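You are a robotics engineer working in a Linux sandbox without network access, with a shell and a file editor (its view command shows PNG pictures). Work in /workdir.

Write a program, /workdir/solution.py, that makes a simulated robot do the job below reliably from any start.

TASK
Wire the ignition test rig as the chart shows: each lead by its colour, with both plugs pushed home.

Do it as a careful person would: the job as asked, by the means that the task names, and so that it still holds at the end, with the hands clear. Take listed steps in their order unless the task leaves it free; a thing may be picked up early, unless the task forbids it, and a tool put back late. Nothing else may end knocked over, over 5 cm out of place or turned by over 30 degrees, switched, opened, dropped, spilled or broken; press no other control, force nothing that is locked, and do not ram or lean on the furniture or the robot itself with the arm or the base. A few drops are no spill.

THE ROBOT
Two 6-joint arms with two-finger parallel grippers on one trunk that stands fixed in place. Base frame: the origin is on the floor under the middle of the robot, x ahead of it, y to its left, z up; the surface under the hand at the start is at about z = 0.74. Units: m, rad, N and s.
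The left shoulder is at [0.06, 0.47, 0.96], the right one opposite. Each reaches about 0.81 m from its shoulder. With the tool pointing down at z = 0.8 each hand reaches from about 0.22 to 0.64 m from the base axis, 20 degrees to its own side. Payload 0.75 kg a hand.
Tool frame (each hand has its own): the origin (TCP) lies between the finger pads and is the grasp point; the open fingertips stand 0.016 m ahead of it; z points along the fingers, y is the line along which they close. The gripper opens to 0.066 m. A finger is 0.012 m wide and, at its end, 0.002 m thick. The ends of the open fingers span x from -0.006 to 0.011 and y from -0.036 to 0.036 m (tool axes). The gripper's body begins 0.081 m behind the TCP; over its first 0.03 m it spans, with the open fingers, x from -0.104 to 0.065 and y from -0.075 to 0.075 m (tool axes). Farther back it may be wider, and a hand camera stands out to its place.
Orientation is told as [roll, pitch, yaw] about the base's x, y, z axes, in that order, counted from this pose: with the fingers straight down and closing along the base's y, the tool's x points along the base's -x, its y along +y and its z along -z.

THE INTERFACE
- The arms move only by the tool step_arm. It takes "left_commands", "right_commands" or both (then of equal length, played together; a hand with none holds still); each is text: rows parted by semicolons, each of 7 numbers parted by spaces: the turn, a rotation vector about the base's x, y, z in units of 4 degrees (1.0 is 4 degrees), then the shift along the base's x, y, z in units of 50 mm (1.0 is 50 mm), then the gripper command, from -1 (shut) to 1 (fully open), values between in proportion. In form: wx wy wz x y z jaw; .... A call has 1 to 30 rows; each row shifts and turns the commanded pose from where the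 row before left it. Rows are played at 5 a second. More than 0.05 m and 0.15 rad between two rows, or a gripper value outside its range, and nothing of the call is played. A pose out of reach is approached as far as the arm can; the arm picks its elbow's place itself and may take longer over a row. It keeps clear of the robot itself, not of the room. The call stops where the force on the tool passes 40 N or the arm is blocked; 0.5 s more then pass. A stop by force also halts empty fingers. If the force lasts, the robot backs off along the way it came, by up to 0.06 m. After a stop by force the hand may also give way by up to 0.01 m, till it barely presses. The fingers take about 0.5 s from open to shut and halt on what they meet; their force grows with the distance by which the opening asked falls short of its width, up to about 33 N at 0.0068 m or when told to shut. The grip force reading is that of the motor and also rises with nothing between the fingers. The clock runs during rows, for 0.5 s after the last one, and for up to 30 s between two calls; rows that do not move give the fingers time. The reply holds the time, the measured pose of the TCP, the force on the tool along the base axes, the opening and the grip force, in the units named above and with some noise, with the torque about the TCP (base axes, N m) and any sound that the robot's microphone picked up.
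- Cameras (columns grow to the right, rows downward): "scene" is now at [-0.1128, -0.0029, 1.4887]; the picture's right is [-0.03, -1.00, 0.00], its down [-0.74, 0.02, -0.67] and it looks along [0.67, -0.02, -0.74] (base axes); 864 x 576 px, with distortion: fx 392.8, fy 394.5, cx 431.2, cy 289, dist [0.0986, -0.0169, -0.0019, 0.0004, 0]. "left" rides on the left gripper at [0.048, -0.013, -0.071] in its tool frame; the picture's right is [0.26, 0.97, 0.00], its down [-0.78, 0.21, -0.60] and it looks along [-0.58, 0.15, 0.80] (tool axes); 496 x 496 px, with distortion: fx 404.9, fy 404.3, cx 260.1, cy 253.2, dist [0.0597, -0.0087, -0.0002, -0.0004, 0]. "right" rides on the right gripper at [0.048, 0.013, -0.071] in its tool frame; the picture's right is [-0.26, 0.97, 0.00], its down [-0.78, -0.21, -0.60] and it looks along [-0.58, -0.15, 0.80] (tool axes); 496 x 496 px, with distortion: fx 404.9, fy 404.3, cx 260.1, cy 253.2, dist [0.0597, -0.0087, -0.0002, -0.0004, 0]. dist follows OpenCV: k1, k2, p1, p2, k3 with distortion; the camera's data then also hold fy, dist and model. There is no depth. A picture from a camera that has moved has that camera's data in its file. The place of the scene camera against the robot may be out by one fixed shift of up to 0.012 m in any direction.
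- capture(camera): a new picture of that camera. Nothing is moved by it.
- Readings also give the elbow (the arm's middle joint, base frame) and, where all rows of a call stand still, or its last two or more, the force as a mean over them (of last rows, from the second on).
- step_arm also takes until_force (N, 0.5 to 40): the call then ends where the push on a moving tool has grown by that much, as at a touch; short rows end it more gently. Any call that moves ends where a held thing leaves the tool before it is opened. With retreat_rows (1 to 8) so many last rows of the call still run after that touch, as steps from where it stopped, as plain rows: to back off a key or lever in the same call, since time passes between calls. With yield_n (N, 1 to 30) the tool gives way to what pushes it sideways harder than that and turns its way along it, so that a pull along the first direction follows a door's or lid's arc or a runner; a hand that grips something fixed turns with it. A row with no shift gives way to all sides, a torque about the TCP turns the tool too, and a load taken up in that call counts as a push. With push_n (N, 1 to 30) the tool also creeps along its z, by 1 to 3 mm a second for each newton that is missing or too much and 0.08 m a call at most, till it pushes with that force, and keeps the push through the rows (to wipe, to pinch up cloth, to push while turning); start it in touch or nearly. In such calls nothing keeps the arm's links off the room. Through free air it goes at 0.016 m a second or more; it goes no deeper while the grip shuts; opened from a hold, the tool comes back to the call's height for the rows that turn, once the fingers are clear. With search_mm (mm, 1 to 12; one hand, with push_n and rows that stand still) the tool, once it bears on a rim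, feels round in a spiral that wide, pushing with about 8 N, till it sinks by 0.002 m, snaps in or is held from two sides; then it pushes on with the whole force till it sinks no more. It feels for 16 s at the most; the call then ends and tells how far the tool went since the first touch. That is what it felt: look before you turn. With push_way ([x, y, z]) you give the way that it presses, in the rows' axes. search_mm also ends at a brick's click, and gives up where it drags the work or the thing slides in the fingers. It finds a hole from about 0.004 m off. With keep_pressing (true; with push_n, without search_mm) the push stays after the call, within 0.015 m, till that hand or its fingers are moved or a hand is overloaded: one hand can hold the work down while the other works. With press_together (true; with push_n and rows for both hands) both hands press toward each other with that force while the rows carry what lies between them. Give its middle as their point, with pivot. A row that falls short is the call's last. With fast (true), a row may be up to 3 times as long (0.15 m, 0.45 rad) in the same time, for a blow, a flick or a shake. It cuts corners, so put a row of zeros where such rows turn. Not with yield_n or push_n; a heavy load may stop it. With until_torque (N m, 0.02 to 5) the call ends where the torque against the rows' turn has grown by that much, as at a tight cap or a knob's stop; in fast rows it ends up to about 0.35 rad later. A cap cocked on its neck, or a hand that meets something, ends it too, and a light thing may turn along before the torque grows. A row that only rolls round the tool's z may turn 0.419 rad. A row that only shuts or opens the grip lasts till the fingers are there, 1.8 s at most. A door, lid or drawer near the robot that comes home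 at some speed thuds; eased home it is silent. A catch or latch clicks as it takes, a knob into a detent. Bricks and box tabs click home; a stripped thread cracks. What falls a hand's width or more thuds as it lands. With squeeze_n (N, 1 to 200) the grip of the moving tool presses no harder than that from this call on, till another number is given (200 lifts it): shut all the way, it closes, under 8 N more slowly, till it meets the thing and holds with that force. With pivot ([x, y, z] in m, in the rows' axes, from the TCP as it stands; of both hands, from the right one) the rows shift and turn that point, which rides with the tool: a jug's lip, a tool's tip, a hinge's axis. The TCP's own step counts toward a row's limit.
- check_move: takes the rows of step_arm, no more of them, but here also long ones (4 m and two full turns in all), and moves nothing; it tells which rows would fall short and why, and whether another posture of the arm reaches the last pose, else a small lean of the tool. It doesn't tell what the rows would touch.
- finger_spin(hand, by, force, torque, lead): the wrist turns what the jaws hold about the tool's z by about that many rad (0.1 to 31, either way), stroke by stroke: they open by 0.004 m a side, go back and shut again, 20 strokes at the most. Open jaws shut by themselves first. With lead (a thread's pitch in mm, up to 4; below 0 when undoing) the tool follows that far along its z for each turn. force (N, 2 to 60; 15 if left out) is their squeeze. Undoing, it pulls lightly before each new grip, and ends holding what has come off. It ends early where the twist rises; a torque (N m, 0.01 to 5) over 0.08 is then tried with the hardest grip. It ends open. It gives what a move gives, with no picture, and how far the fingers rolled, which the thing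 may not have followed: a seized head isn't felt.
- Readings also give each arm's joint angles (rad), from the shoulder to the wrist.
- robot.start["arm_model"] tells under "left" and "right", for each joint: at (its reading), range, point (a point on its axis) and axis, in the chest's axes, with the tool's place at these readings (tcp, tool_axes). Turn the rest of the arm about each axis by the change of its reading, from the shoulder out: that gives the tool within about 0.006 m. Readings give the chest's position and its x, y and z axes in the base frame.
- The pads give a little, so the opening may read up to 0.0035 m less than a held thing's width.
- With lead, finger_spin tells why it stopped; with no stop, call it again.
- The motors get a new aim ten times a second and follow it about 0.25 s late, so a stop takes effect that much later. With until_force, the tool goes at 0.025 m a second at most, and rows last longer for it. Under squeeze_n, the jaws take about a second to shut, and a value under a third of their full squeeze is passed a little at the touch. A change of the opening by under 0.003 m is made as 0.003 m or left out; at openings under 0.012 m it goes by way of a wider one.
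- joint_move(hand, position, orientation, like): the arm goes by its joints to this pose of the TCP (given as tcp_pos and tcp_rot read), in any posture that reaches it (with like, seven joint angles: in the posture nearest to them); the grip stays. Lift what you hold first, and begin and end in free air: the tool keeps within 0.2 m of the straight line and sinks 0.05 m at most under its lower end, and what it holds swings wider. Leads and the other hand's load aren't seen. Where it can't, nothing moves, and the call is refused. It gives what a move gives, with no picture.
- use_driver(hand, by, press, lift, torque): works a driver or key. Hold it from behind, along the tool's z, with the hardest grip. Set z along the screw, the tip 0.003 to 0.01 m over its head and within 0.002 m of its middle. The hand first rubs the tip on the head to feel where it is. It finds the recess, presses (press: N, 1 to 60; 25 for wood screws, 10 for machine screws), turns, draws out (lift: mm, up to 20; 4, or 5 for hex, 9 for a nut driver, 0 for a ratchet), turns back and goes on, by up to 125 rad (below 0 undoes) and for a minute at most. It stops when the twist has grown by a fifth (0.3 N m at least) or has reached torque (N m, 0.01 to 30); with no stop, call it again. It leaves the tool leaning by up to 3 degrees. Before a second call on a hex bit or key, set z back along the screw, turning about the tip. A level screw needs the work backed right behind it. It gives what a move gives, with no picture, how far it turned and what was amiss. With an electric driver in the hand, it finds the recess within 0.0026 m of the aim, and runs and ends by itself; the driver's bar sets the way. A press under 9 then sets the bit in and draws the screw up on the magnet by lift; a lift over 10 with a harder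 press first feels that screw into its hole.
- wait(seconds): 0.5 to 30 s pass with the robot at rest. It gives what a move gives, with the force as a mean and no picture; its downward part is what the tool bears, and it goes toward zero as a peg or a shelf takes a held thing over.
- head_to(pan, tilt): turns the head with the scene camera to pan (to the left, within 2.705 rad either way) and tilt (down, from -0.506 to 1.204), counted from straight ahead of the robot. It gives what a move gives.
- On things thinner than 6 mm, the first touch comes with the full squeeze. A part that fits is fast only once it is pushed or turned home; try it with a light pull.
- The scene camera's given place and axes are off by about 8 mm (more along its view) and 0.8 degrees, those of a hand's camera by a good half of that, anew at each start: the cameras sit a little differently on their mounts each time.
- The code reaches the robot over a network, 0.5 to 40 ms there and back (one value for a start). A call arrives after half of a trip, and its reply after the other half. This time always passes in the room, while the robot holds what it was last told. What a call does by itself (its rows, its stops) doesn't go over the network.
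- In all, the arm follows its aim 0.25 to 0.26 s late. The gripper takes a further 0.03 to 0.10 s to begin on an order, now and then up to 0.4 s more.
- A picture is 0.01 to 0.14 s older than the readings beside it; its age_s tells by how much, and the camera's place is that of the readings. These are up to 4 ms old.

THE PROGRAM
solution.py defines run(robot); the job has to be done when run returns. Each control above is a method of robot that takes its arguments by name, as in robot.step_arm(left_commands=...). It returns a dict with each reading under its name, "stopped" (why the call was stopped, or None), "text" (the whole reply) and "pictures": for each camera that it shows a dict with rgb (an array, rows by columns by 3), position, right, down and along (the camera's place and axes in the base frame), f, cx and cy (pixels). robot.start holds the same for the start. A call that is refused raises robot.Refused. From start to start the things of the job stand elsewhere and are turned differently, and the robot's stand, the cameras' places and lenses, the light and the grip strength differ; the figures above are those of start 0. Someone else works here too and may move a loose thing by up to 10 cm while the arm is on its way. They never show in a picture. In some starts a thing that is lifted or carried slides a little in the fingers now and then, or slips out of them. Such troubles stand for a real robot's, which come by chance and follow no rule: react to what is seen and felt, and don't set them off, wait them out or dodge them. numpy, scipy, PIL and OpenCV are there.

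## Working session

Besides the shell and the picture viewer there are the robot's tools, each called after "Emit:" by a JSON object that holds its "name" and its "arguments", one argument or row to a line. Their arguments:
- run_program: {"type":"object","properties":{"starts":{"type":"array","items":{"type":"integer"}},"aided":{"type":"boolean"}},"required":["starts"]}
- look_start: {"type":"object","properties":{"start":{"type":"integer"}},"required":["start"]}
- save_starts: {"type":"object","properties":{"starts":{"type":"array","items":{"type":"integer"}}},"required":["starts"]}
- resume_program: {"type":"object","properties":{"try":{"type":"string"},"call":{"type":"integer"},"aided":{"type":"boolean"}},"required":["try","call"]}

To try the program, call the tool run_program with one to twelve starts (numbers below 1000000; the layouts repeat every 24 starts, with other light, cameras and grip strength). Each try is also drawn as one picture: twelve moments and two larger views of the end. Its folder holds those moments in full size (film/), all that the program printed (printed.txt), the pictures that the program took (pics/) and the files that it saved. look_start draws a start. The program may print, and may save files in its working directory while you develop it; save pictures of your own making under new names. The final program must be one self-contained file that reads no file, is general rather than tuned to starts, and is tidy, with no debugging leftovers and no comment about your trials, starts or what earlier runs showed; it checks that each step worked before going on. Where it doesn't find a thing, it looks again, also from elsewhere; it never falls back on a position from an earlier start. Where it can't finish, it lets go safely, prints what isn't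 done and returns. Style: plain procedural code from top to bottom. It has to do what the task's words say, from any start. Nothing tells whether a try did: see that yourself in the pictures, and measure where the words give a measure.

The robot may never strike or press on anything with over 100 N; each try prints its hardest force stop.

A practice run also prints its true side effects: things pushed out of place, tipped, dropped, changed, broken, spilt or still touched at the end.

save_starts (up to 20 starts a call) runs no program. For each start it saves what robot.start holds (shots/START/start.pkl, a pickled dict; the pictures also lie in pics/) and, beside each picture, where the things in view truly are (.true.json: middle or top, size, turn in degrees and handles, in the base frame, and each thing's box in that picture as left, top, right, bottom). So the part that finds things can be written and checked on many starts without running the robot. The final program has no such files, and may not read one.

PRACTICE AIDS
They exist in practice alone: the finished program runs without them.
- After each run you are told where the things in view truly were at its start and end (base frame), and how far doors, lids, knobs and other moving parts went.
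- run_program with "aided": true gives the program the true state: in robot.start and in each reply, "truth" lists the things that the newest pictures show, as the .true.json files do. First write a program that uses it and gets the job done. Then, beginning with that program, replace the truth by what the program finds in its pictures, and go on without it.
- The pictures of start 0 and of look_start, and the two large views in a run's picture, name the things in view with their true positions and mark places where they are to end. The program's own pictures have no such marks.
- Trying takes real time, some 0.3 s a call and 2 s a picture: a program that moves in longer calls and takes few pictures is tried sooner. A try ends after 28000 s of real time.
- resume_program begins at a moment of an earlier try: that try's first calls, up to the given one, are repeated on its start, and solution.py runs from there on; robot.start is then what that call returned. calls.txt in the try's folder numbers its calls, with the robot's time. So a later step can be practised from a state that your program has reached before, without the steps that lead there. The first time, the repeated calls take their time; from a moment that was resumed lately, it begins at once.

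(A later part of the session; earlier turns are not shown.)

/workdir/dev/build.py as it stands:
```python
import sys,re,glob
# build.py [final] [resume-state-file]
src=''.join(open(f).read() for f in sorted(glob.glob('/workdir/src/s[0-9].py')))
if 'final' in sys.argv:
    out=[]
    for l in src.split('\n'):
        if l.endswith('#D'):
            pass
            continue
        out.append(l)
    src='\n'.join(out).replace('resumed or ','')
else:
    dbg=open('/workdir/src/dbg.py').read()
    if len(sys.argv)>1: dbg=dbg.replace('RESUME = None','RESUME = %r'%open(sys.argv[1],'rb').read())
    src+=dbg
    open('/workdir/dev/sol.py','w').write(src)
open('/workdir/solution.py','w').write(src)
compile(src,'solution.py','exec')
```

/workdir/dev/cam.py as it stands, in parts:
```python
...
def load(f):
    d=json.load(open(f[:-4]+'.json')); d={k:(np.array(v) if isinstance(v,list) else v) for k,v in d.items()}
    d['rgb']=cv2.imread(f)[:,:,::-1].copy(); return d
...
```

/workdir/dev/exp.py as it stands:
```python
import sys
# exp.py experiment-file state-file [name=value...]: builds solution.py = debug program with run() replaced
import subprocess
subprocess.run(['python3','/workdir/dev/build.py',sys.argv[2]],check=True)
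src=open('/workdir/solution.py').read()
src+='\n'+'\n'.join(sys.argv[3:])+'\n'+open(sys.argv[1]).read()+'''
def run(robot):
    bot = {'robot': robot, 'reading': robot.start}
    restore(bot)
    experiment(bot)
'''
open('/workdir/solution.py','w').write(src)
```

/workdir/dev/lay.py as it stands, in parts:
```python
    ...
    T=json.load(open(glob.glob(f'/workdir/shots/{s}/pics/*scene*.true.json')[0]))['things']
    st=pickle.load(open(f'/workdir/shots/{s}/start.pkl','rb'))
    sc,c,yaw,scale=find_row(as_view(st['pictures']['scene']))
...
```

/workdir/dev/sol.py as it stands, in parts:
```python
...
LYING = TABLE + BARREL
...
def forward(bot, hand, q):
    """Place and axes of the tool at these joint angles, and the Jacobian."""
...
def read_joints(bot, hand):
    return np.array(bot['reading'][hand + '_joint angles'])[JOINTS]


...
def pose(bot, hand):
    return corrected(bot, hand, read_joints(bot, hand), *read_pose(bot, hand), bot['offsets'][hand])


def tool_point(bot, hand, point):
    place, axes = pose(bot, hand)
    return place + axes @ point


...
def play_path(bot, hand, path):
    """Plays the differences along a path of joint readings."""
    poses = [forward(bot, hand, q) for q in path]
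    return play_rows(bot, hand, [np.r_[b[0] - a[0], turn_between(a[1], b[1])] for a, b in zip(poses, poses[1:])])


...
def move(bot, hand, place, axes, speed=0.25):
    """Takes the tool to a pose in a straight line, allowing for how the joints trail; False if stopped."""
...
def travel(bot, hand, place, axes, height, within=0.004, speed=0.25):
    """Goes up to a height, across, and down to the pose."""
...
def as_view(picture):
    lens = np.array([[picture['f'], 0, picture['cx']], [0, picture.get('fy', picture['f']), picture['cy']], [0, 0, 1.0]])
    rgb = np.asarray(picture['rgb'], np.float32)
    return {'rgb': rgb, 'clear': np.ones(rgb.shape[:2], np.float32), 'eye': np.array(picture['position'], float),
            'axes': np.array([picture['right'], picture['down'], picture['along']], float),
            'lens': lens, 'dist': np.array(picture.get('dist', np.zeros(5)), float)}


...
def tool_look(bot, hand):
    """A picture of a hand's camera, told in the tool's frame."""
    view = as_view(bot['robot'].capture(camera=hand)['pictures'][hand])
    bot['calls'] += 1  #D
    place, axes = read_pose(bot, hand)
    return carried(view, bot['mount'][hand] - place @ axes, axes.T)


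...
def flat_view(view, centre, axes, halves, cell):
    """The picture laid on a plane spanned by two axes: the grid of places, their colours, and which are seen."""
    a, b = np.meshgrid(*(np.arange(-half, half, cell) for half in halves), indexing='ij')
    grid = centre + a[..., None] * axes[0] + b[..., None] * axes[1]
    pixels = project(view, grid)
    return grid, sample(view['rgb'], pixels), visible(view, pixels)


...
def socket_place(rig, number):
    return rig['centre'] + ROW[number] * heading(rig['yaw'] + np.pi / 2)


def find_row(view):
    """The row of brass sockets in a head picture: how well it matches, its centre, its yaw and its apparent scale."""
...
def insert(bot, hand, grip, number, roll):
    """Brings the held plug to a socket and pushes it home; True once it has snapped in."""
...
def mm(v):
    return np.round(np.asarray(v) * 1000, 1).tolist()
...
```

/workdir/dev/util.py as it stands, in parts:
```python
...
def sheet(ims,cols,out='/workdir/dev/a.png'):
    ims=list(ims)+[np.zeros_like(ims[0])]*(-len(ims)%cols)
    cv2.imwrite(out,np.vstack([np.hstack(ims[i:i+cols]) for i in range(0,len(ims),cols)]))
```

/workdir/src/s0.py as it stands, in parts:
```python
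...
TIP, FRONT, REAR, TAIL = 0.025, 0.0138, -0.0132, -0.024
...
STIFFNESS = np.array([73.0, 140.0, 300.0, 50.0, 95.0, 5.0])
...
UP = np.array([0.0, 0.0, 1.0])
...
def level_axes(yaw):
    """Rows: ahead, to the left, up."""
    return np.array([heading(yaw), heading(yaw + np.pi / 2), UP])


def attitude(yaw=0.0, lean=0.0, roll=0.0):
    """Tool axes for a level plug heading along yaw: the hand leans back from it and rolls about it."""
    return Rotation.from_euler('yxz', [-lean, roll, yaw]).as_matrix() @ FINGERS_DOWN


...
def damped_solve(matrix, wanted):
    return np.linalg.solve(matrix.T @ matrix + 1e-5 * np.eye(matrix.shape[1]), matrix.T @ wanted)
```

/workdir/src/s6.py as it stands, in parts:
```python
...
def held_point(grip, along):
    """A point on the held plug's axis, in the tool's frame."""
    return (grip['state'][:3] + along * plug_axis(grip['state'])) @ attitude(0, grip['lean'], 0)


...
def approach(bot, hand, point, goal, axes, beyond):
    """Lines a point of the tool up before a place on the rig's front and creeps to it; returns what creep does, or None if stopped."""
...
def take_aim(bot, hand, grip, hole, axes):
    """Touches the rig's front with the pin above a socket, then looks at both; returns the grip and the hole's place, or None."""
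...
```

View /workdir/dev/a.png

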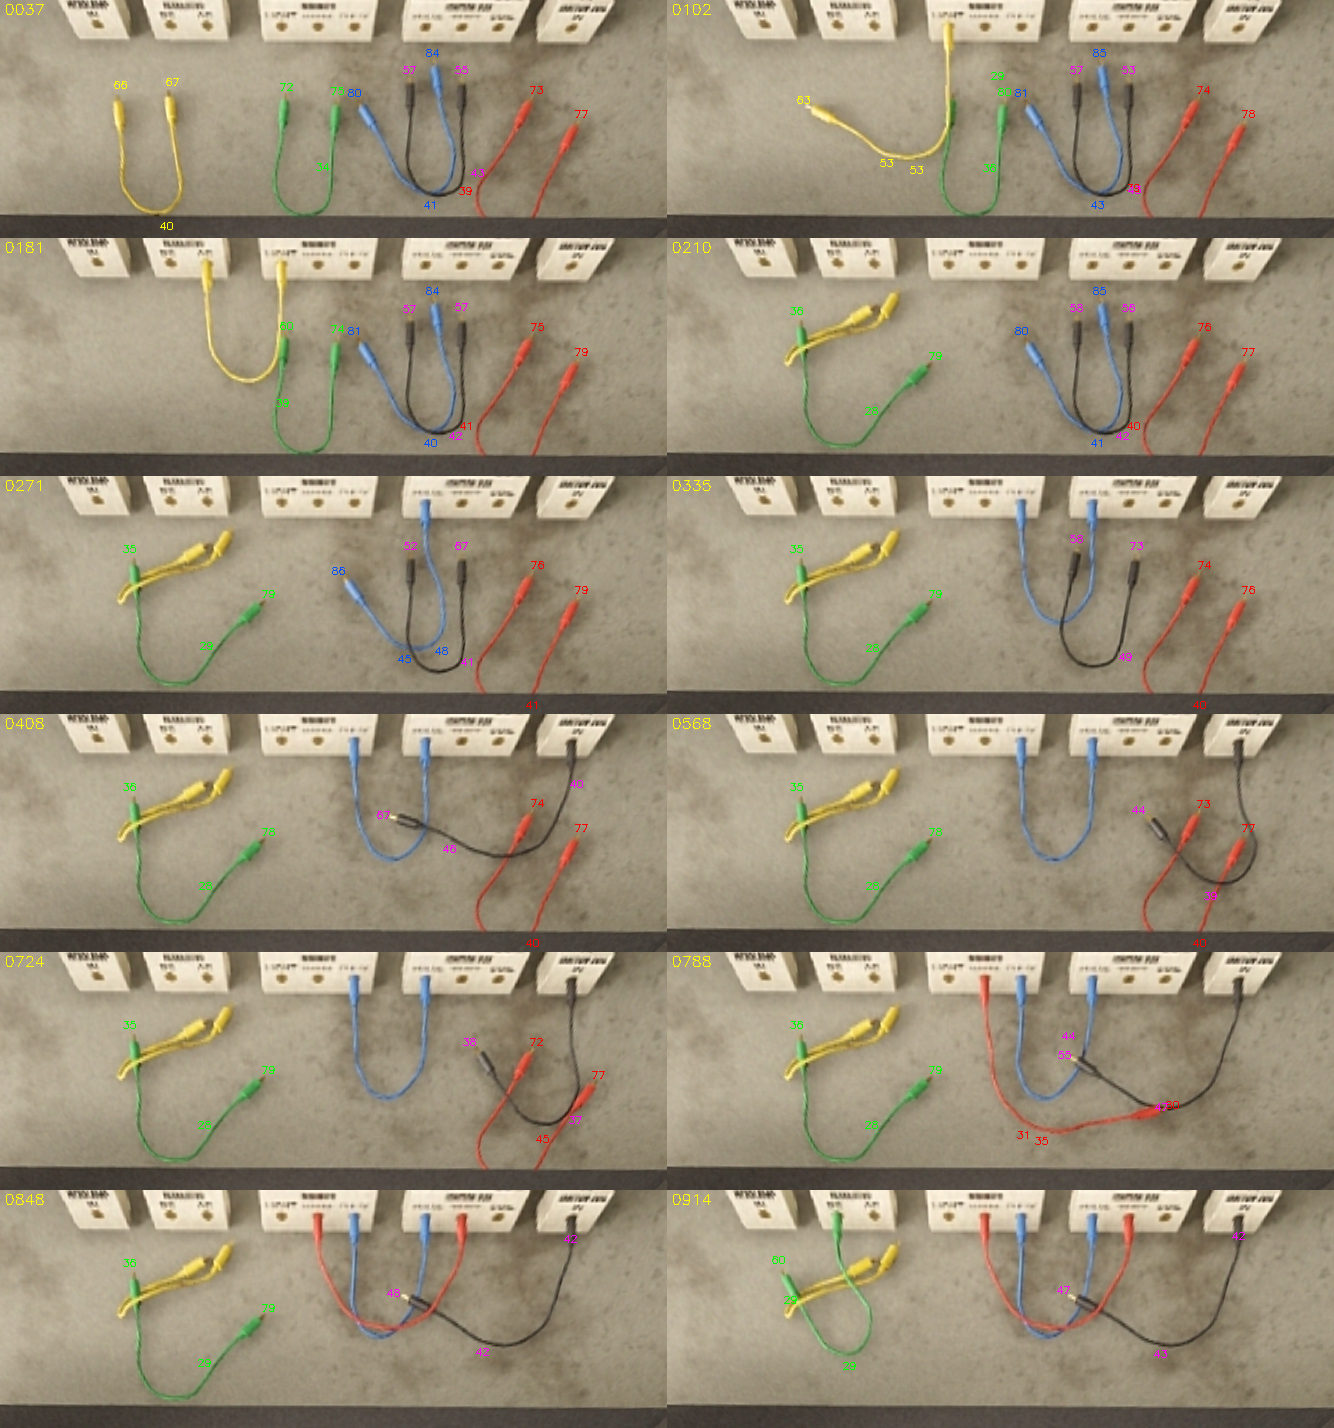

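```bash
cd /workdir && cat > dev/e21.py <<'E'
def experiment(bot):
    hand='left'; bot['opening'][hand]=0.0
    grip={'lean':0.58,'colour':'green','state':np.array([0.0015,-0.0,-0.0112,-0.014,0.024])}
    DATA=[]
    ahead,left,_=level_axes(bot['rig']['yaw'])
    def trial(grip,hole,tag):
        tip=held_point(grip,TIP)
        q = read_joints(bot, hand)
        jacobian = forward(bot, hand, q + bot['offsets'][hand])[2]
        per_metre = damped_solve(jacobian, np.r_[ahead, 0, 0, 0])
        arm=pose(bot, hand)[1] @ tip
        def pn(f): return jacobian.T @ np.r_[f, np.cross(arm, f)] / STIFFNESS
        st={'sent':np.zeros(6),'seg':0}
        def depth(): return (tool_point(bot, hand, tip) - hole) @ ahead
        start=depth()
        def go(f):
            d=depth()
            path=[q+st['sent'],q+(d-start+0.0005*np.sign(f[0]))*per_metre+pn(f[0]*ahead+f[1]*left+f[2]*UP)]
            free=play_path(bot,hand,path+[path[-1]]*3); st['sent']=path[-1]-q
            r=bot['reading']
            if not free: st['sent']=read_joints(bot,hand)-q; st['seg']+=1
            sn='snap' in r['text']
            DATA.append((tag,st['seg'],f,q+st['sent'],read_joints(bot,hand),r[hand+'_force'],r[hand+'_torque'],forward(bot,hand,read_joints(bot,hand))[2],d))
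            print(f,mm(tool_point(bot,hand,tip)-hole),r[hand+'_force'],r[hand+'_torque'],'' if free else 'STOP','SNAP' if sn else '')
            return sn
        print(tag,q.round(2))
        done=False
        for f in [(f,0,0) for f in range(2,19,2)]+[(F,y,z) for F in (18,22) for y,z in ((0,-3),(3,-3),(0,-6),(-3,-3),(0,3),(0,-9),(4,-6),(-4,-6))]:
            if go(f): done=True; break
        for f in [(12,0,0),(4,0,0),(12,0,0),(20,0,0),(26,0,0),(14,0,0),(14,0,-6),(14,0,6),(14,0,0),(14,5,0),(14,-5,0),(14,0,0),(4,0,0)]: go(f)
        for F in range(-4,-29,-2):
            go((F,0,0))
            if depth()<0.003: break
        play_path(bot, hand, np.linspace(q + st['sent'], read_joints(bot, hand), 3)); bot['lag'][hand]=np.zeros(6)
        place,now=pose(bot,hand)
        move(bot, hand, place - (0.015 + depth()) * ahead, now, 0.05)
    trial(grip,tool_point(bot,hand,held_point(grip,TIP))-np.array([-0.1,1.1,-0.2])/1000,'s0')
    for number,roll in ((1,0.0),(2,0.0),(0,0.0)):
        yaw=bot['rig']['yaw']; hole=socket_place(bot['rig'],number); axes=attitude(yaw,grip['lean'],roll)
        if not travel(bot, hand, hole - 0.04 * ahead + 0.009 * UP - axes @ held_point(grip, TIP), axes,0.8): break
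        aim=take_aim(bot,hand,grip,hole,axes)
        if aim is None: break
        grip,hole=aim; tip=held_point(grip,TIP)
        axes = attitude(yaw, grip['lean'] - np.clip(grip['state'][4], -0.2, 0.04), roll)
        approach(bot, hand, tip, hole, axes, -0.0003)
        trial(grip,hole,'s%d r%.2f'%(number,roll))
    pickle.dump(DATA,open('data.pkl','wb'))
E
python3 dev/exp.py dev/e21.py runs/024_start33/state0036.pkl 2>&1 | tail -1; ls runs/024_start33/state00*; sed -n 83,86p runs/024_start33/calls.txt | cut -c1-200
```

```text
runs/024_start33/state0036.pkl
83 96.4 s step_arm
84 97.2 s step_arm
85 97.9 s step_arm
86 98.6 s step_arm
```

Emit:
{"name": "resume_program", "arguments": {
  "try": "024_start33",
  "call": 84
}}

```text
start 33: the program ran to its end; ended at 406 s after 263 calls; force stops 0; side effects: rig green lead a is still touched; picture: runs/025_start33/film.png
truly, at the start (base frame, m): green test lead middle [0.403, 0.233, 0.744]; green bullet plug middle [0.491, 0.267, 0.746], turned -89.0 degrees; green bullet plug middle [0.488, 0.2, 0.746], turned -89.0 degrees; yellow test lead middle [0.424, 0.264, 0.743]; yellow bullet plug middle [0.504, 0.307, 0.746], turned -86.0 degrees; yellow bullet plug middle [0.516, 0.234, 0.746], turned -90.0 degrees; red test lead middle [0.305, -0.25, 0.743]; red bullet plug middle [0.39, -0.193, 0.746], turned -76.0 degrees; red bullet plug middle [0.407, -0.261, 0.746], turned -76.0 degrees; blue test lead middle [0.377, 0.101, 0.743]; blue bullet plug middle [0.467, 0.125, 0.746], turned -97.0 degrees; blue bullet plug middle [0.459, 0.055, 0.746], turned -97.0 degrees; black test lead middle [0.326, -0.014, 0.743]; black bullet plug middle [0.419, -0.002, 0.746], turned -105.0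 degrees; black bullet plug middle [0.401, -0.07, 0.746], turned -105.0 degrees
truly, at the end (base frame, m): green test lead middle [0.431, 0.315, 0.743]; green bullet plug middle [0.521, 0.371, 0.75], turned -82.0 degrees; green bullet plug middle [0.49, 0.209, 0.746], turned -138.0 degrees; yellow test lead middle [0.452, 0.312, 0.743]; yellow bullet plug middle [0.539, 0.307, 0.746], turned -124.0 degrees; yellow bullet plug middle [0.516, 0.235, 0.746], turned -119.0 degrees; red test lead middle [0.305, -0.25, 0.743]; red bullet plug middle [0.39, -0.193, 0.746], turned -76.0 degrees; red bullet plug middle [0.407, -0.261, 0.746], turned -76.0 degrees; blue test lead middle [0.377, 0.101, 0.743]; blue bullet plug middle [0.467, 0.125, 0.746], turned -97.0 degrees; blue bullet plug middle [0.459, 0.055, 0.746], turned -97.0 degrees; black test lead middle [0.326, -0.014, 0.743]; black bullet plug middle [0.419, -0.002, 0.746], turned -105.0 degrees; black bullet plug middle [0.401, -0.07, 0.746], turned -105.0 degrees
0.15, 0.11]  
(18, 0, -3) [5.3, 0.4, 0.8] [-25.5, 2.5, 5.9] [-0.06, -0.09, -0.2]  
(18, 3, -3) [5.6, 0.5, 0.6] [-25.0, 0.1, 8.2] [-0.15, 0.0, -0.08]  
(18, 0, -6) [6.0, 0.7, -0.2] [-21.2, 1.8, 10.2] [0.01, 0.08, 0.04]  
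(18, -3, -3) [6.0, 0.6, -0.5] [-25.4, 4.6, 6.4] [-0.09, -0.01, -0.1]  
(18, 0, 3) [6.0, 0.3, -0.7] [-13.2, -0.3, -5.6] [0.08, 0.29, 0.05]  
(18, 0, -9) [6.1, 0.7, -0.3] [-17.4, 1.9, 11.0] [-0.17, -0.14, -0.16]  
(18, 4, -6) [6.3, 0.7, -0.6] [-23.1, -2.2, 8.7] [-0.19, -0.2, -0.31]  
(18, -4, -6) [6.3, 0.5, -1.1] [-21.2, 4.8, 9.2] [0.06, 0.17, 0.22]  
(22, 0, -3) [6.3, 0.4, -1.4] [-22.1, 0.6, 1.1] [0.07, 0.11, -0.12]  
(22, 3, -3) [6.3, 0.5, -1.4] [-22.4, -1.4, 1.5] [-0.24, 0.06, -0.18]  
(22, 0, -6) [6.8, 0.4, -1.9] [-22.2, -0.6, 7.2] [0.1, 0.24, 0.08]  
(22, -3, -3) [7.0, 0.3, -2.1] [-23.0, 3.5, 3.5] [0.04, 0.21, 0.13]  
(22, 0, 3) [7.5, 0.4, -1.6] [-25.0, 2.6, -5.5] [-0.24, 0.07, -0.18]  
(22, 0, -9) [8.6, 0.7, -3.3] [-26.3, 3.0, 12.9] [-0.27, -0.13, -0.13]  
(22, 4, -6) [8.7, 0.6, -3.5] [-26.7, -0.9, 6.7] [-0.24, -0.06, -0.27]  
(22, -4, -6) [8.8, 0.5, -3.6] [-19.8, 4.0, 5.2] [0.02, 0.25, 0.17]  
(12, 0, 0) [8.7, 0.5, -3.6] [-13.7, 1.4, -0.2] [-0.27, -0.02, -0.12]  
(4, 0, 0) [8.5, 0.7, -3.4] [-6.6, 0.1, 1.5] [-0.13, 0.12, 0.03]  
(12, 0, 0) [8.2, 0.6, -3.6] [-10.7, -0.1, 0.4] [-0.07, 0.24, 0.08]  
(20, 0, 0) [8.2, 0.4, -3.6] [-22.0, -0.4, -3.8] [-0.03, 0.15, -0.21]  
(26, 0, 0) [8.5, 0.3, -3.4] [-23.4, 0.9, -6.4] [-0.18, 0.02, -0.24]  
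(14, 0, 0) [8.4, 0.6, -3.1] [-14.7, 1.4, -2.6] [-0.29, 0.08, -0.12]  
(14, 0, -6) [8.7, 0.6, -3.2] [-16.6, 1.3, 9.5] [-0.14, -0.02, 0.02]  
(14, 0, 6) [8.7, 0.4, -3.5] [-19.8, 2.1, -8.5] [-0.17, 0.06, -0.27]  
(14, 0, 0) [8.7, 0.3, -3.3] [-18.0, 0.4, 1.1] [0.16, 0.3, 0.12]  
(14, 5, 0) [8.8, 0.4, -3.2] [-21.0, -3.6, 2.4] [-0.25, -0.01, -0.24]  
(14, -5, 0) [8.9, 0.4, -3.3] [-19.5, 6.2, 2.8] [-0.03, 0.22, 0.18]  
(14, 0, 0) [9.1, 0.3, -3.3] [-21.7, 1.4, 1.7] [-0.06, 0.04, -0.19]  
(4, 0, 0) [9.0, 0.6, -3.1] [-12.0, 2.2, 4.7] [-0.16, 0.09, 0.02]  
(-4, 0, 0) [8.2, 1.1, -3.3] [-2.9, 1.5, 2.7] [-0.2, -0.18, -0.15]  
(-6, 0, 0) [7.8, 1.0, -3.4] [5.9, -1.4, 2.0] [0.15, 0.21, 0.22]  
(-8, 0, 0) [7.6, 1.1, -3.5] [8.1, -2.0, 3.1] [0.13, 0.3, 0.2]  
(-10, 0, 0) [7.0, 0.7, -3.8] [8.2, -1.5, 2.1] [0.05, 0.13, 0.02]  
(-12, 0, 0) [6.1, 0.8, -4.0] [8.7, -2.3, 2.3] [0.27, 0.28, 0.06]  
(-14, 0, 0) [4.3, 0.0, -5.0] [11.0, -1.2, 4.7] [-0.12, 0.09, 0.07]  
(-16, 0, 0) [-1.7, -0.2, -8.9] [8.6, -1.7, 4.4] [0.03, 0.2, 0.13]
```

```bash
cd /workdir && grep -vE "^\((4|12|14|20|26), (0|5|-5), (0|6|-6)\)" runs/025_start33/printed.txt | cut -c1-90 | head -130; grep -E "held|touched|ring" runs/025_start33/log.txt | cut -c1-150
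```

```text
s0 [ 0.34  0.56  1.92 -1.12  0.38  1.34]
(2, 0, 0) [1.7, 0.5, 0.6] [-9.1, 3.1, 2.7] [-0.17, -0.05, -0.22]  
(6, 0, 0) [3.8, 0.3, 0.7] [-9.0, 0.6, 1.3] [0.18, 0.2, 0.22]  
(8, 0, 0) [4.9, 0.4, 1.0] [-11.0, 2.4, -0.3] [-0.07, 0.14, -0.15]  
(10, 0, 0) [5.2, 0.3, 0.9] [-14.9, 2.5, -1.2] [-0.11, 0.16, -0.22]  
(16, 0, 0) [7.2, -0.1, 1.3] [-15.7, -0.6, -1.1] [0.14, 0.39, 0.26]  
(18, 0, 0) [7.6, -0.0, 1.5] [-20.6, 0.6, -0.2] [-0.23, 0.32, -0.02]  
(18, 0, -3) [8.0, 0.0, 1.4] [-20.1, 1.0, 4.2] [-0.02, 0.28, 0.14]  
(18, 3, -3) [8.4, 0.1, 1.3] [-20.1, -2.3, 2.3] [-0.35, 0.15, -0.15]  
(18, 0, -6) [11.5, -0.0, 1.2] [-16.8, 0.1, 4.5] [0.03, 0.12, -0.01]  SNAP
(-4, 0, 0) [13.0, 0.5, 0.5] [-8.3, 3.2, 9.1] [-0.18, -0.28, -0.21]  
(-6, 0, 0) [13.1, 0.5, 0.4] [-5.7, -0.1, 11.8] [-0.19, -0.11, -0.08]  
(-8, 0, 0) [13.0, 0.5, 0.4] [-4.5, 1.7, 12.0] [0.14, -0.16, 0.09]  
(-10, 0, 0) [12.7, 0.7, -0.1] [-2.2, 2.5, 11.4] [0.27, -0.23, 0.08]  
(-12, 0, 0) [12.7, 0.8, -0.1] [1.9, 1.9, 9.0] [-0.03, -0.29, -0.11]  
(-14, 0, 0) [12.7, 0.8, -0.1] [5.5, -1.0, 10.6] [0.11, -0.18, 0.17]  
(-16, 0, 0) [12.1, 1.0, -0.5] [5.5, 1.8, 10.4] [-0.07, -0.38, -0.16]  
(-18, 0, 0) [12.0, 1.1, -0.6] [10.2, 1.5, 12.2] [-0.06, -0.31, 0.11]  
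(-20, 0, 0) [11.5, 1.1, -1.1] [9.2, 2.2, 11.2] [-0.11, -0.35, -0.13]  
(-22, 0, 0) [11.3, 1.2, -1.2] [8.5, 1.8, 13.4] [-0.3, -0.44, 0.01]  
(-24, 0, 0) [10.7, 1.4, -1.8] [9.9, 1.7, 12.5] [-0.2, -0.46, -0.2]  
(-26, 0, 0) [10.2, 1.4, -2.0] [14.9, 0.0, 14.2] [-0.14, -0.33, 0.09]  
(-28, 0, 0) [9.0, 1.5, -2.6] [16.6, 0.5, 11.9] [-0.17, -0.45, -0.18]  
s1 r0.00 [ 0.49  0.63  1.78 -0.81  0.38  1.23]
(2, 0, 0) [2.8, -0.1, 0.8] [-11.9, 4.3, 4.0] [-0.21, -0.19, -0.18]  
(6, 0, 0) [5.2, -0.2, 1.0] [-12.4, 3.4, 5.9] [0.16, 0.2, 0.2]  
(8, 0, 0) [5.7, -0.2, 0.9] [-22.8, 6.7, 6.6] [-0.15, -0.09, -0.21]  
(10, 0, 0) [5.7, -0.4, 0.8] [-20.5, 5.3, 5.5] [0.0, 0.06, -0.09]  
(16, 0, 0) [6.0, -0.5, 0.7] [-21.5, 2.2, 3.7] [0.19, 0.32, 0.16]  
(18, 0, 0) [6.3, -0.6, 0.7] [-23.2, 0.4, 3.3] [-0.05, 0.34, 0.1]  
(18, 0, -3) [6.4, -0.7, 0.9] [-28.1, 4.1, 9.0] [0.11, 0.21, 0.03]  
(18, 3, -3) [6.5, -0.8, 0.7] [-29.0, 1.6, 9.3] [0.0, 0.01, -0.21]  
(18, 0, -6) [6.8, -0.5, 0.5] [-24.6, 1.9, 13.0] [-0.2, 0.11, -0.01]  
(18, -3, -3) [6.8, -0.6, 0.3] [-28.2, 7.6, 6.9] [-0.16, -0.04, -0.22]  
(18, 0, 3) [6.6, -0.9, 0.3] [-24.0, 2.8, -0.6] [0.09, 0.22, -0.13]  
(18, 0, -9) [6.9, -0.5, 0.2] [-22.5, 2.0, 16.0] [0.17, 0.14, 0.14]  
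(18, 4, -6) [7.0, -0.7, 0.1] [-25.2, -1.1, 12.6] [-0.04, 0.01, -0.24]  
(18, -4, -6) [7.0, -0.4, -0.1] [-27.9, 8.7, 12.8] [0.09, 0.06, 0.02]  
(22, 0, -3) [7.2, -0.8, -0.5] [-23.5, -0.8, 7.2] [0.31, 0.21, 0.05]  
(22, 3, -3) [7.2, -0.6, -0.4] [-26.1, -2.5, 7.8] [-0.01, 0.36, 0.03]  
(22, 0, -6) [7.4, -0.6, -0.4] [-29.7, 4.1, 11.6] [0.05, 0.14, -0.1]  
(22, -3, -3) [7.3, -0.7, -0.6] [-29.6, 5.6, 7.2] [0.13, 0.23, 0.04]  
(22, 0, 3) [7.3, -0.9, -0.6] [-27.8, 1.6, -1.2] [-0.13, 0.37, -0.03]  
(22, 0, -9) [7.5, -0.5, -0.4] [-29.5, 3.3, 14.7] [0.03, 0.02, -0.13]  
(22, 4, -6) [7.6, -0.6, -0.4] [-32.7, 0.5, 10.5] [-0.23, 0.05, -0.46]  
(22, -4, -6) [7.8, -0.7, -0.7] [-31.0, 6.3, 15.1] [0.02, 0.36, 0.2]  
(-4, 0, 0) [7.7, 0.2, -0.1] [-5.1, 2.2, 9.9] [0.14, 0.0, 0.01]  
(-6, 0, 0) [7.6, 0.3, 0.1] [-3.0, 4.3, 8.3] [-0.19, -0.18, -0.14]  
(-8, 0, 0) [7.4, 0.3, 0.1] [3.4, 1.7, 7.9] [0.01, 0.07, 0.11]  
(-10, 0, 0) [7.3, 0.4, 0.1] [0.4, 2.9, 10.1] [-0.13, -0.12, -0.04]  
(-12, 0, 0) [7.1, 0.5, -0.2] [2.0, 3.1, 10.5] [0.13, -0.18, 0.0]  
(-14, 0, 0) [7.0, 0.5, -0.2] [1.5, 4.1, 13.6] [-0.29, -0.22, -0.03]  
(-16, 0, 0) [6.7, 0.6, -0.1] [2.9, 4.5, 11.1] [-0.14, -0.41, -0.15]  
(-18, 0, 0) [6.3, 0.6, -0.1] [4.9, 4.1, 10.9] [-0.16, -0.35, -0.02]  
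(-20, 0, 0) [6.1, 0.6, -0.4] [8.0, 2.8, 13.4] [0.24, -0.25, 0.14]  
(-22, 0, 0) [6.1, 0.8, -0.8] [11.5, 2.0, 13.8] [-0.19, -0.32, 0.12]  
(-24, 0, 0) [5.8, 0.8, -1.0] [14.1, 1.2, 14.2] [0.11, -0.19, 0.31]  
(-26, 0, 0) [-12.0, -13.0, -16.1] [7.8, -1.3, 8.4] [-0.01, 0.1, 0.05]  
s2 r0.00 [ 0.58  0.69  1.67 -0.78  0.46  1.27]
(2, 0, 0) [1.5, 0.5, 0.8] [-8.2, 4.4, 1.3] [-0.1, -0.13, -0.08]  
(6, 0, 0) [1.5, -0.0, 0.7] [-8.8, 2.3, 0.1] [0.05, 0.17, 0.03]  
(8, 0, 0) [2.1, -0.1, 1.0] [-11.6, 2.4, 0.5] [-0.13, 0.2, -0.02]  
(10, 0, 0) [2.5, -0.3, 1.1] [-18.1, 4.9, -1.1] [-0.18, 0.03, -0.24]  
(16, 0, 0) [3.9, -0.6, 1.1] [-22.8, 4.0, -1.4] [-0.03, 0.24, -0.08]  
(18, 0, 0) [5.2, -0.5, 1.5] [-25.0, 5.6, -3.6] [-0.1, 0.15, -0.31]  
(18, 0, -3) [5.4, -0.5, 1.4] [-26.7, 5.3, 4.5] [0.13, 0.11, -0.12]  
(18, 3, -3) [5.9, -0.5, 1.1] [-29.1, 2.7, 8.2] [-0.22, 0.16, -0.19]  
(18, 0, -6) [6.1, -0.3, 1.0] [-29.8, 7.6, 10.5] [-0.17, -0.12, -0.25]  
(18, -3, -3) [6.1, -0.5, 0.8] [-26.1, 5.5, 8.6] [0.17, 0.25, 0.28]  
(18, 0, 3) [6.0, -0.8, 0.8] [-23.4, 0.8, -3.4] [-0.29, 0.38, -0.09]  
(18, 0, -9) [6.5, -0.3, -0.3] [-27.0, 5.3, 17.5] [-0.12, 0.09, 0.12]  
(18, 4, -6) [6.6, -0.3, -0.5] [-26.6, 1.1, 12.5] [-0.3, 0.07, -0.14]  
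(18, -4, -6) [6.8, -0.5, -0.9] [-21.2, 2.5, 10.6] [0.25, 0.17, 0.16]  
(22, 0, -3) [6.8, -0.8, -1.0] [-24.9, 0.1, 5.6] [0.25, 0.3, 0.02]  
(22, 3, -3) [6.9, -0.7, -0.8] [-23.9, -4.0, 5.4] [-0.03, 0.38, 0.06]  
(22, 0, -6) [7.0, -0.7, -0.9] [-23.9, -0.3, 9.3] [0.22, 0.14, 0.02]  
(22, -3, -3) [7.0, -0.7, -0.9] [-21.8, 0.7, 5.2] [0.04, 0.4, 0.24]  
(22, 0, 3) [6.8, -0.9, -0.9] [-22.3, 0.1, -5.7] [-0.11, 0.18, -0.26]  
(22, 0, -9) [7.0, -0.5, -0.5] [-21.5, -2.8, 13.3] [0.06, 0.24, 0.17]  
(22, 4, -6) [7.1, -0.5, -0.6] [-21.9, -5.4, 7.7] [-0.27, 0.28, -0.2]  
(22, -4, -6) [7.1, -0.6, -0.8] [-21.5, 2.4, 6.7] [0.23, 0.19, 0.1]  
(-4, 0, 0) [6.9, 0.1, 0.3] [0.3, 0.5, 4.2] [-0.06, -0.03, -0.06]  
(-6, 0, 0) [6.7, 0.1, 0.3] [6.0, -0.5, 4.2] [-0.02, 0.13, 0.1]  
(-8, 0, 0) [6.6, 0.2, 0.4] [5.2, 1.0, 6.1] [-0.08, 0.06, 0.07]  
(-10, 0, 0) [6.6, 0.3, 0.4] [2.8, 2.9, 7.1] [-0.09, -0.22, -0.09]  
(-12, 0, 0) [6.5, 0.3, 0.4] [4.9, 3.2, 7.1] [0.09, -0.18, 0.02]  
(-14, 0, 0) [6.3, 0.4, 0.4] [9.2, 0.1, 10.7] [0.15, -0.03, 0.29]  
(-16, 0, 0) [6.5, 0.5, 0.5] [8.8, 2.8, 8.6] [-0.03, -0.31, -0.09]  
(-18, 0, 0) [6.3, 0.6, 0.5] [8.3, 4.5, 11.1] [-0.36, -0.28, 0.02]  
(-20, 0, 0) [4.2, 0.5, -1.3] [1.7, 8.2, 9.7] [0.06, -0.23, 0.09]  
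(-22, 0, 0) [-16.1, -22.2, -12.3] [10.3, -5.5, 6.8] [0.12, 0.17, 0.15]  
s0 r0.00 [ 0.27  0.58  1.92 -0.86  0.22  1.12]
(2, 0, 0) [1.0, 0.2, -0.1] [-8.6, 1.7, 4.8] [-0.15, -0.09, 0.02]  
(6, 0, 0) [1.5, 0.1, 0.1] [-11.0, 1.1, 6.5] [-0.01, -0.04, 0.11]  
(8, 0, 0) [1.8, 0.2, 0.1] [-14.3, 1.5, 6.5] [0.05, 0.06, 0.05]  
(10, 0, 0) [3.1, 0.4, 0.9] [-13.8, 1.3, 3.7] [0.1, 0.18, 0.15]  
(16, 0, 0) [4.1, 0.4, 1.1] [-21.3, 1.5, 3.7] [-0.01, 0.13, 0.07]  
(18, 0, 0) [5.1, 0.2, 0.8] [-21.9, 1.2, 4.6] [-0.02, 0.15, 0.11]  
(18, 0, -3) [5.3, 0.4, 0.8] [-25.5, 2.5, 5.9] [-0.06, -0.09, -0.2]  
(18, 3, -3) [5.6, 0.5, 0.6] [-25.0, 0.1, 8.2] [-0.15, 0.0, -0.08]  
(18, 0, -6) [6.0, 0.7, -0.2] [-21.2, 1.8, 10.2] [0.01, 0.08, 0.04]  
(18, -3, -3) [6.0, 0.6, -0.5] [-25.4, 4.6, 6.4] [-0.09, -0.01, -0.1]  
(18, 0, 3) [6.0, 0.3, -0.7] [-13.2, -0.3, -5.6] [0.08, 0.29, 0.05]  
(18, 0, -9) [6.1, 0.7, -0.3] [-17.4, 1.9, 11.0] [-0.17, -0.14, -0.16]  
(18, 4, -6) [6.3, 0.7, -0.6] [-23.1, -2.2, 8.7] [-0.19, -0.2, -0.31]  
(18, -4, -6) [6.3, 0.5, -1.1] [-21.2, 4.8, 9.2] [0.06, 0.17, 0.22]  
(22, 0, -3) [6.3, 0.4, -1.4] [-22.1, 0.6, 1.1] [0.07, 0.11, -0.12]  
(22, 3, -3) [6.3, 0.5, -1.4] [-22.4, -1.4, 1.5] [-0.24, 0.06, -0.18]  
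(22, 0, -6) [6.8, 0.4, -1.9] [-22.2, -0.6, 7.2] [0.1, 0.24, 0.08]  
(22, -3, -3) [7.0, 0.3, -2.1] [-23.0, 3.5, 3.5] [0.04, 0.21, 0.13]  
(22, 0, 3) [7.5, 0.4, -1.6] [-25.0, 2.6, -5.5] [-0.24, 0.07, -0.18]  
(22, 0, -9) [8.6, 0.7, -3.3] [-26.3, 3.0, 12.9] [-0.27, -0.13, -0.13]  
(22, 4, -6) [8.7, 0.6, -3.5] [-26.7, -0.9, 6.7] [-0.24, -0.06, -0.27]  
(22, -4, -6) [8.8, 0.5, -3.6] [-19.8, 4.0, 5.2] [0.02, 0.25, 0.17]  
(-4, 0, 0) [8.2, 1.1, -3.3] [-2.9, 1.5, 2.7] [-0.2, -0.18, -0.15]  
(-6, 0, 0) [7.8, 1.0, -3.4] [5.9, -1.4, 2.0] [0.15, 0.21, 0.22]  
(-8, 0, 0) [7.6, 1.1, -3.5] [8.1, -2.0, 3.1] [0.13, 0.3, 0.2]  
(-10, 0, 0) [7.0, 0.7, -3.8] [8.2, -1.5, 2.1] [0.05, 0.13, 0.02]  
(-12, 0, 0) [6.1, 0.8, -4.0] [8.7, -2.3, 2.3] [0.27, 0.28, 0.06]  
(-14, 0, 0) [4.3, 0.0, -5.0] [11.0, -1.2, 4.7] [-0.12, 0.09, 0.07]  
(-16, 0, 0) [-1.7, -0.2, -8.9] [8.6, -1.7, 4.4] [0.03, 0.2, 0.13]  
[88]   touched [-2.0, -0.7, 7.2]
[91]   held share 0.84 [0.6, -0.1, -10.9] [-0.009  0.194] expected [1.5, -0.0, -11.2] [-0.014  0.024]
[91]   ring [([0.0, 0.6, -0.1], np.float64(0.62))]
[164]   touched [-1.9, -1.2, 6.6]
[168]   held share 0.83 [-0.1, -0.2, -10.1] [-0.01   0.289] expected [0.6, -0.1, -10.9] [-0.009  0.194]
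[168]   ring [([0.0, 0.6, 0.1], np.float64(0.83))]
[239]   touched [-2.3, -1.3, 6.8]
[244]   held share 0.94 [-1.2, -0.1, -9.2] [-0.007  0.365] expected [-0.1, -0.2, -10.1] [-0.01   0.289]
[244]   ring [([-0.0, -0.4, 0.1], np.float64(0.85))]
```

```bash
cd /workdir && cat > dev/t27.py <<'E'
import pickle,numpy as np,sys
np.set_printoptions(precision=3,suppress=True,linewidth=200)
D=pickle.load(open(sys.argv[1],'rb'))
tags=sorted({(d[0],d[1]) for d in D})
for t in tags:
    S=[d for d in D if (d[0],d[1])==t and d[8]>0.004]
    if len(S)<10: continue
    E=np.array([d[3]-d[4] for d in S]); T=np.array([-d[7].T@np.r_[d[5],d[6]] for d in S])
    print(t,len(S))
    for j in range(6):
        p=np.polyfit(E[:,j],T[:,j],1); print('   ',j,'K %.1f'%p[0],'off %.2f'%p[1],'res %.2f'%np.std(T[:,j]-np.polyval(p,E[:,j])),'range %.2f'%np.ptp(T[:,j]),'q moved %.3f'%np.ptp([d[4][j] for d in S]))
E
python3 dev/t27.py runs/025_start33/data.pkl
```

```text
('s0', 0) 34
    0 K 62.6 off -0.10 res 0.43 range 5.28 q moved 0.005
    1 K 254.3 off 1.54 res 1.24 range 15.87 q moved 0.017
    2 K 271.1 off -2.45 res 1.01 range 20.76 q moved 0.034
    3 K 49.4 off 0.65 res 0.44 range 3.51 q moved 0.065
    4 K 122.3 off 0.09 res 0.45 range 3.79 q moved 0.014
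    5 K 4.8 off -0.08 res 0.08 range 0.42 q moved 0.068
('s0 r0.00', 0) 37
    0 K 56.9 off -0.20 res 0.42 range 5.33 q moved 0.014
    1 K 203.1 off 1.63 res 0.75 range 12.51 q moved 0.019
    2 K 269.9 off -2.92 res 1.52 range 17.46 q moved 0.034
    3 K 9.4 off -0.19 res 0.31 range 1.22 q moved 0.105
    4 K 137.6 off 1.10 res 0.64 range 4.51 q moved 0.023
    5 K 3.3 off -0.07 res 0.08 range 0.34 q moved 0.121
('s1 r0.00', 0) 47
    0 K 67.6 off -0.29 res 0.35 range 10.16 q moved 0.043
    1 K 232.5 off 3.11 res 1.01 range 16.74 q moved 0.026
    2 K 281.8 off -3.42 res 1.07 range 19.74 q moved 0.023
    3 K 53.3 off 0.31 res 0.41 range 3.18 q moved 0.026
    4 K 134.2 off 0.47 res 0.66 range 4.40 q moved 0.025
    5 K 8.0 off -0.03 res 0.08 range 0.51 q moved 0.042
('s2 r0.00', 0) 39
    0 K 70.9 off -0.38 res 0.52 range 12.55 q moved 0.062
    1 K 236.9 off 1.70 res 1.14 range 15.17 q moved 0.018
    2 K 285.7 off -2.90 res 1.92 range 17.20 q moved 0.024
    3 K 55.4 off 0.67 res 0.30 range 3.46 q moved 0.023
    4 K 115.4 off 0.44 res 0.65 range 4.45 q moved 0.017
    5 K 5.7 off -0.10 res 0.09 range 0.42 q moved 0.038
```

```bash
cd /workdir && cat > dev/t28.py <<'E'
import pickle,numpy as np,sys,cv2
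D=pickle.load(open(sys.argv[1],'rb'))
tags=sorted({(d[0],d[1]) for d in D})
ims=[]
for j in range(6):
    im=np.full((380,420,3),255,np.uint8)
    S=[d for d in D if d[8]>0.004]
    E=np.array([d[3]-d[4] for d in S])[:,j]; T=np.array([-d[7].T@np.r_[d[5],d[6]] for d in S])[:,j]
    ex,tx=np.abs(E).max()*1.1,np.abs(T).max()*1.1
    cv2.line(im,(210,0),(210,380),(200,200,200)); cv2.line(im,(0,190),(420,190),(200,200,200))
    for d,e,t in zip(S,E,T):
        c=[(255,0,0),(0,150,0),(0,0,255),(0,0,0),(200,0,200),(0,180,200)][tags.index((d[0],d[1]))%6]
        cv2.circle(im,(int(210+210*e/ex),int(190-190*t/tx)),2,c,-1)
    cv2.putText(im,'j%d e+-%.3f t+-%.1f'%(j,ex,tx),(5,15),0,0.5,(0,0,0)); ims.append(im)
cv2.imwrite('/workdir/dev/a.png',np.vstack([np.hstack(ims[:3]),np.hstack(ims[3:])]))
E
python3 dev/t28.py runs/025_start33/data.pkl
```

```text
(no output)
```

View /workdir/dev/a.png

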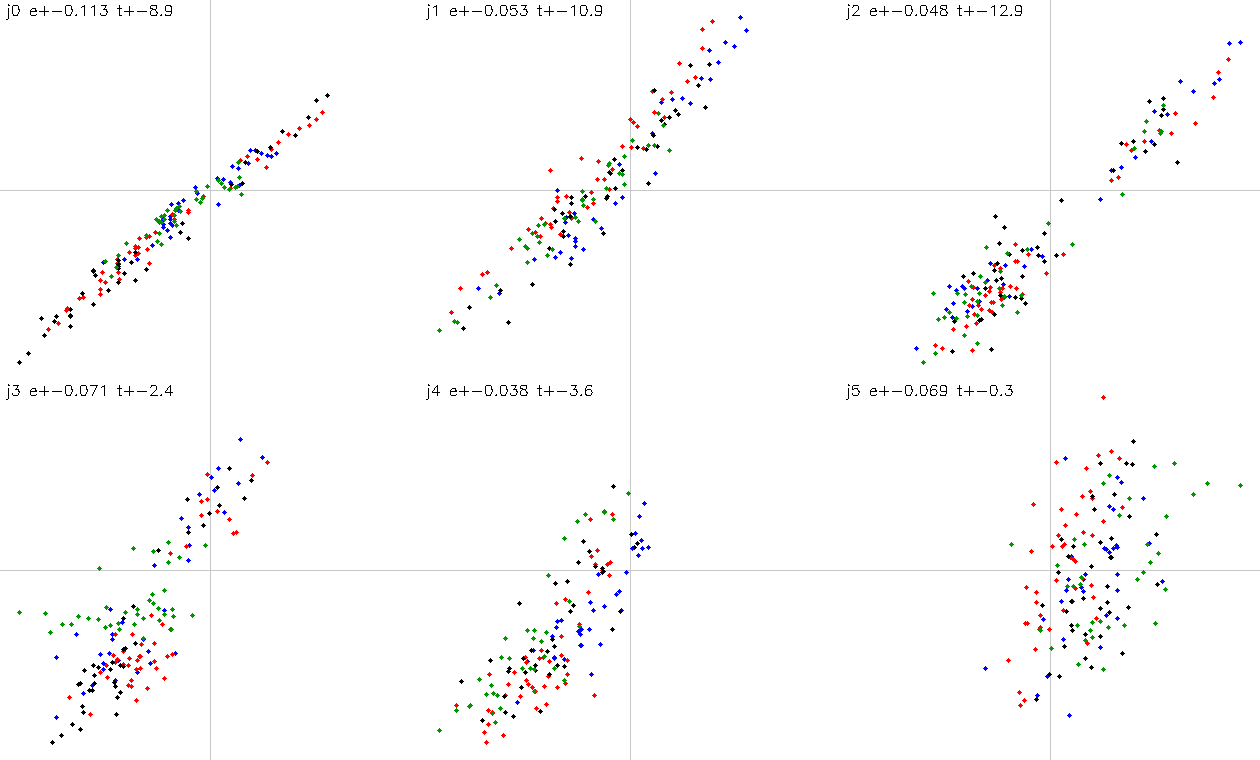

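```bash
cd /workdir && cat > dev/lay2.py <<'E'
import json,glob,numpy as np,cv2,sys,pickle
sys.path.insert(0,'/workdir/dev')
from sol import *
from util import sheet
ims=[]
for s in range(24):
    st=pickle.load(open(f'/workdir/shots/{s}/start.pkl','rb')); v=as_view(st['pictures']['scene'])
    sc,c,yaw,scale=find_row(v)
    cell=0.004
    grid,rgb,seen=flat_view(v,np.array([0.37,0,LYING]),-np.eye(3),(0.27,0.8),cell)
    im=np.ascontiguousarray(np.clip(rgb[...,::-1]*225/np.percentile(rgb,95)*seen[...,None],0,255).astype(np.uint8))
    P=lambda x,y:(int((grid[0,0,1]-y)/cell),int((grid[0,0,0]-x)/cell))
    cv2.rectangle(im,P(c[0],c[1]+0.45),P(0.2,c[1]-0.45),(0,0,255),1)
    cv2.putText(im,str(s),(4,14),0,0.5,(0,255,255),1); ims.append(im)
sheet(ims,4)
E
python3 dev/lay2.py
```

```text
(no output)
```

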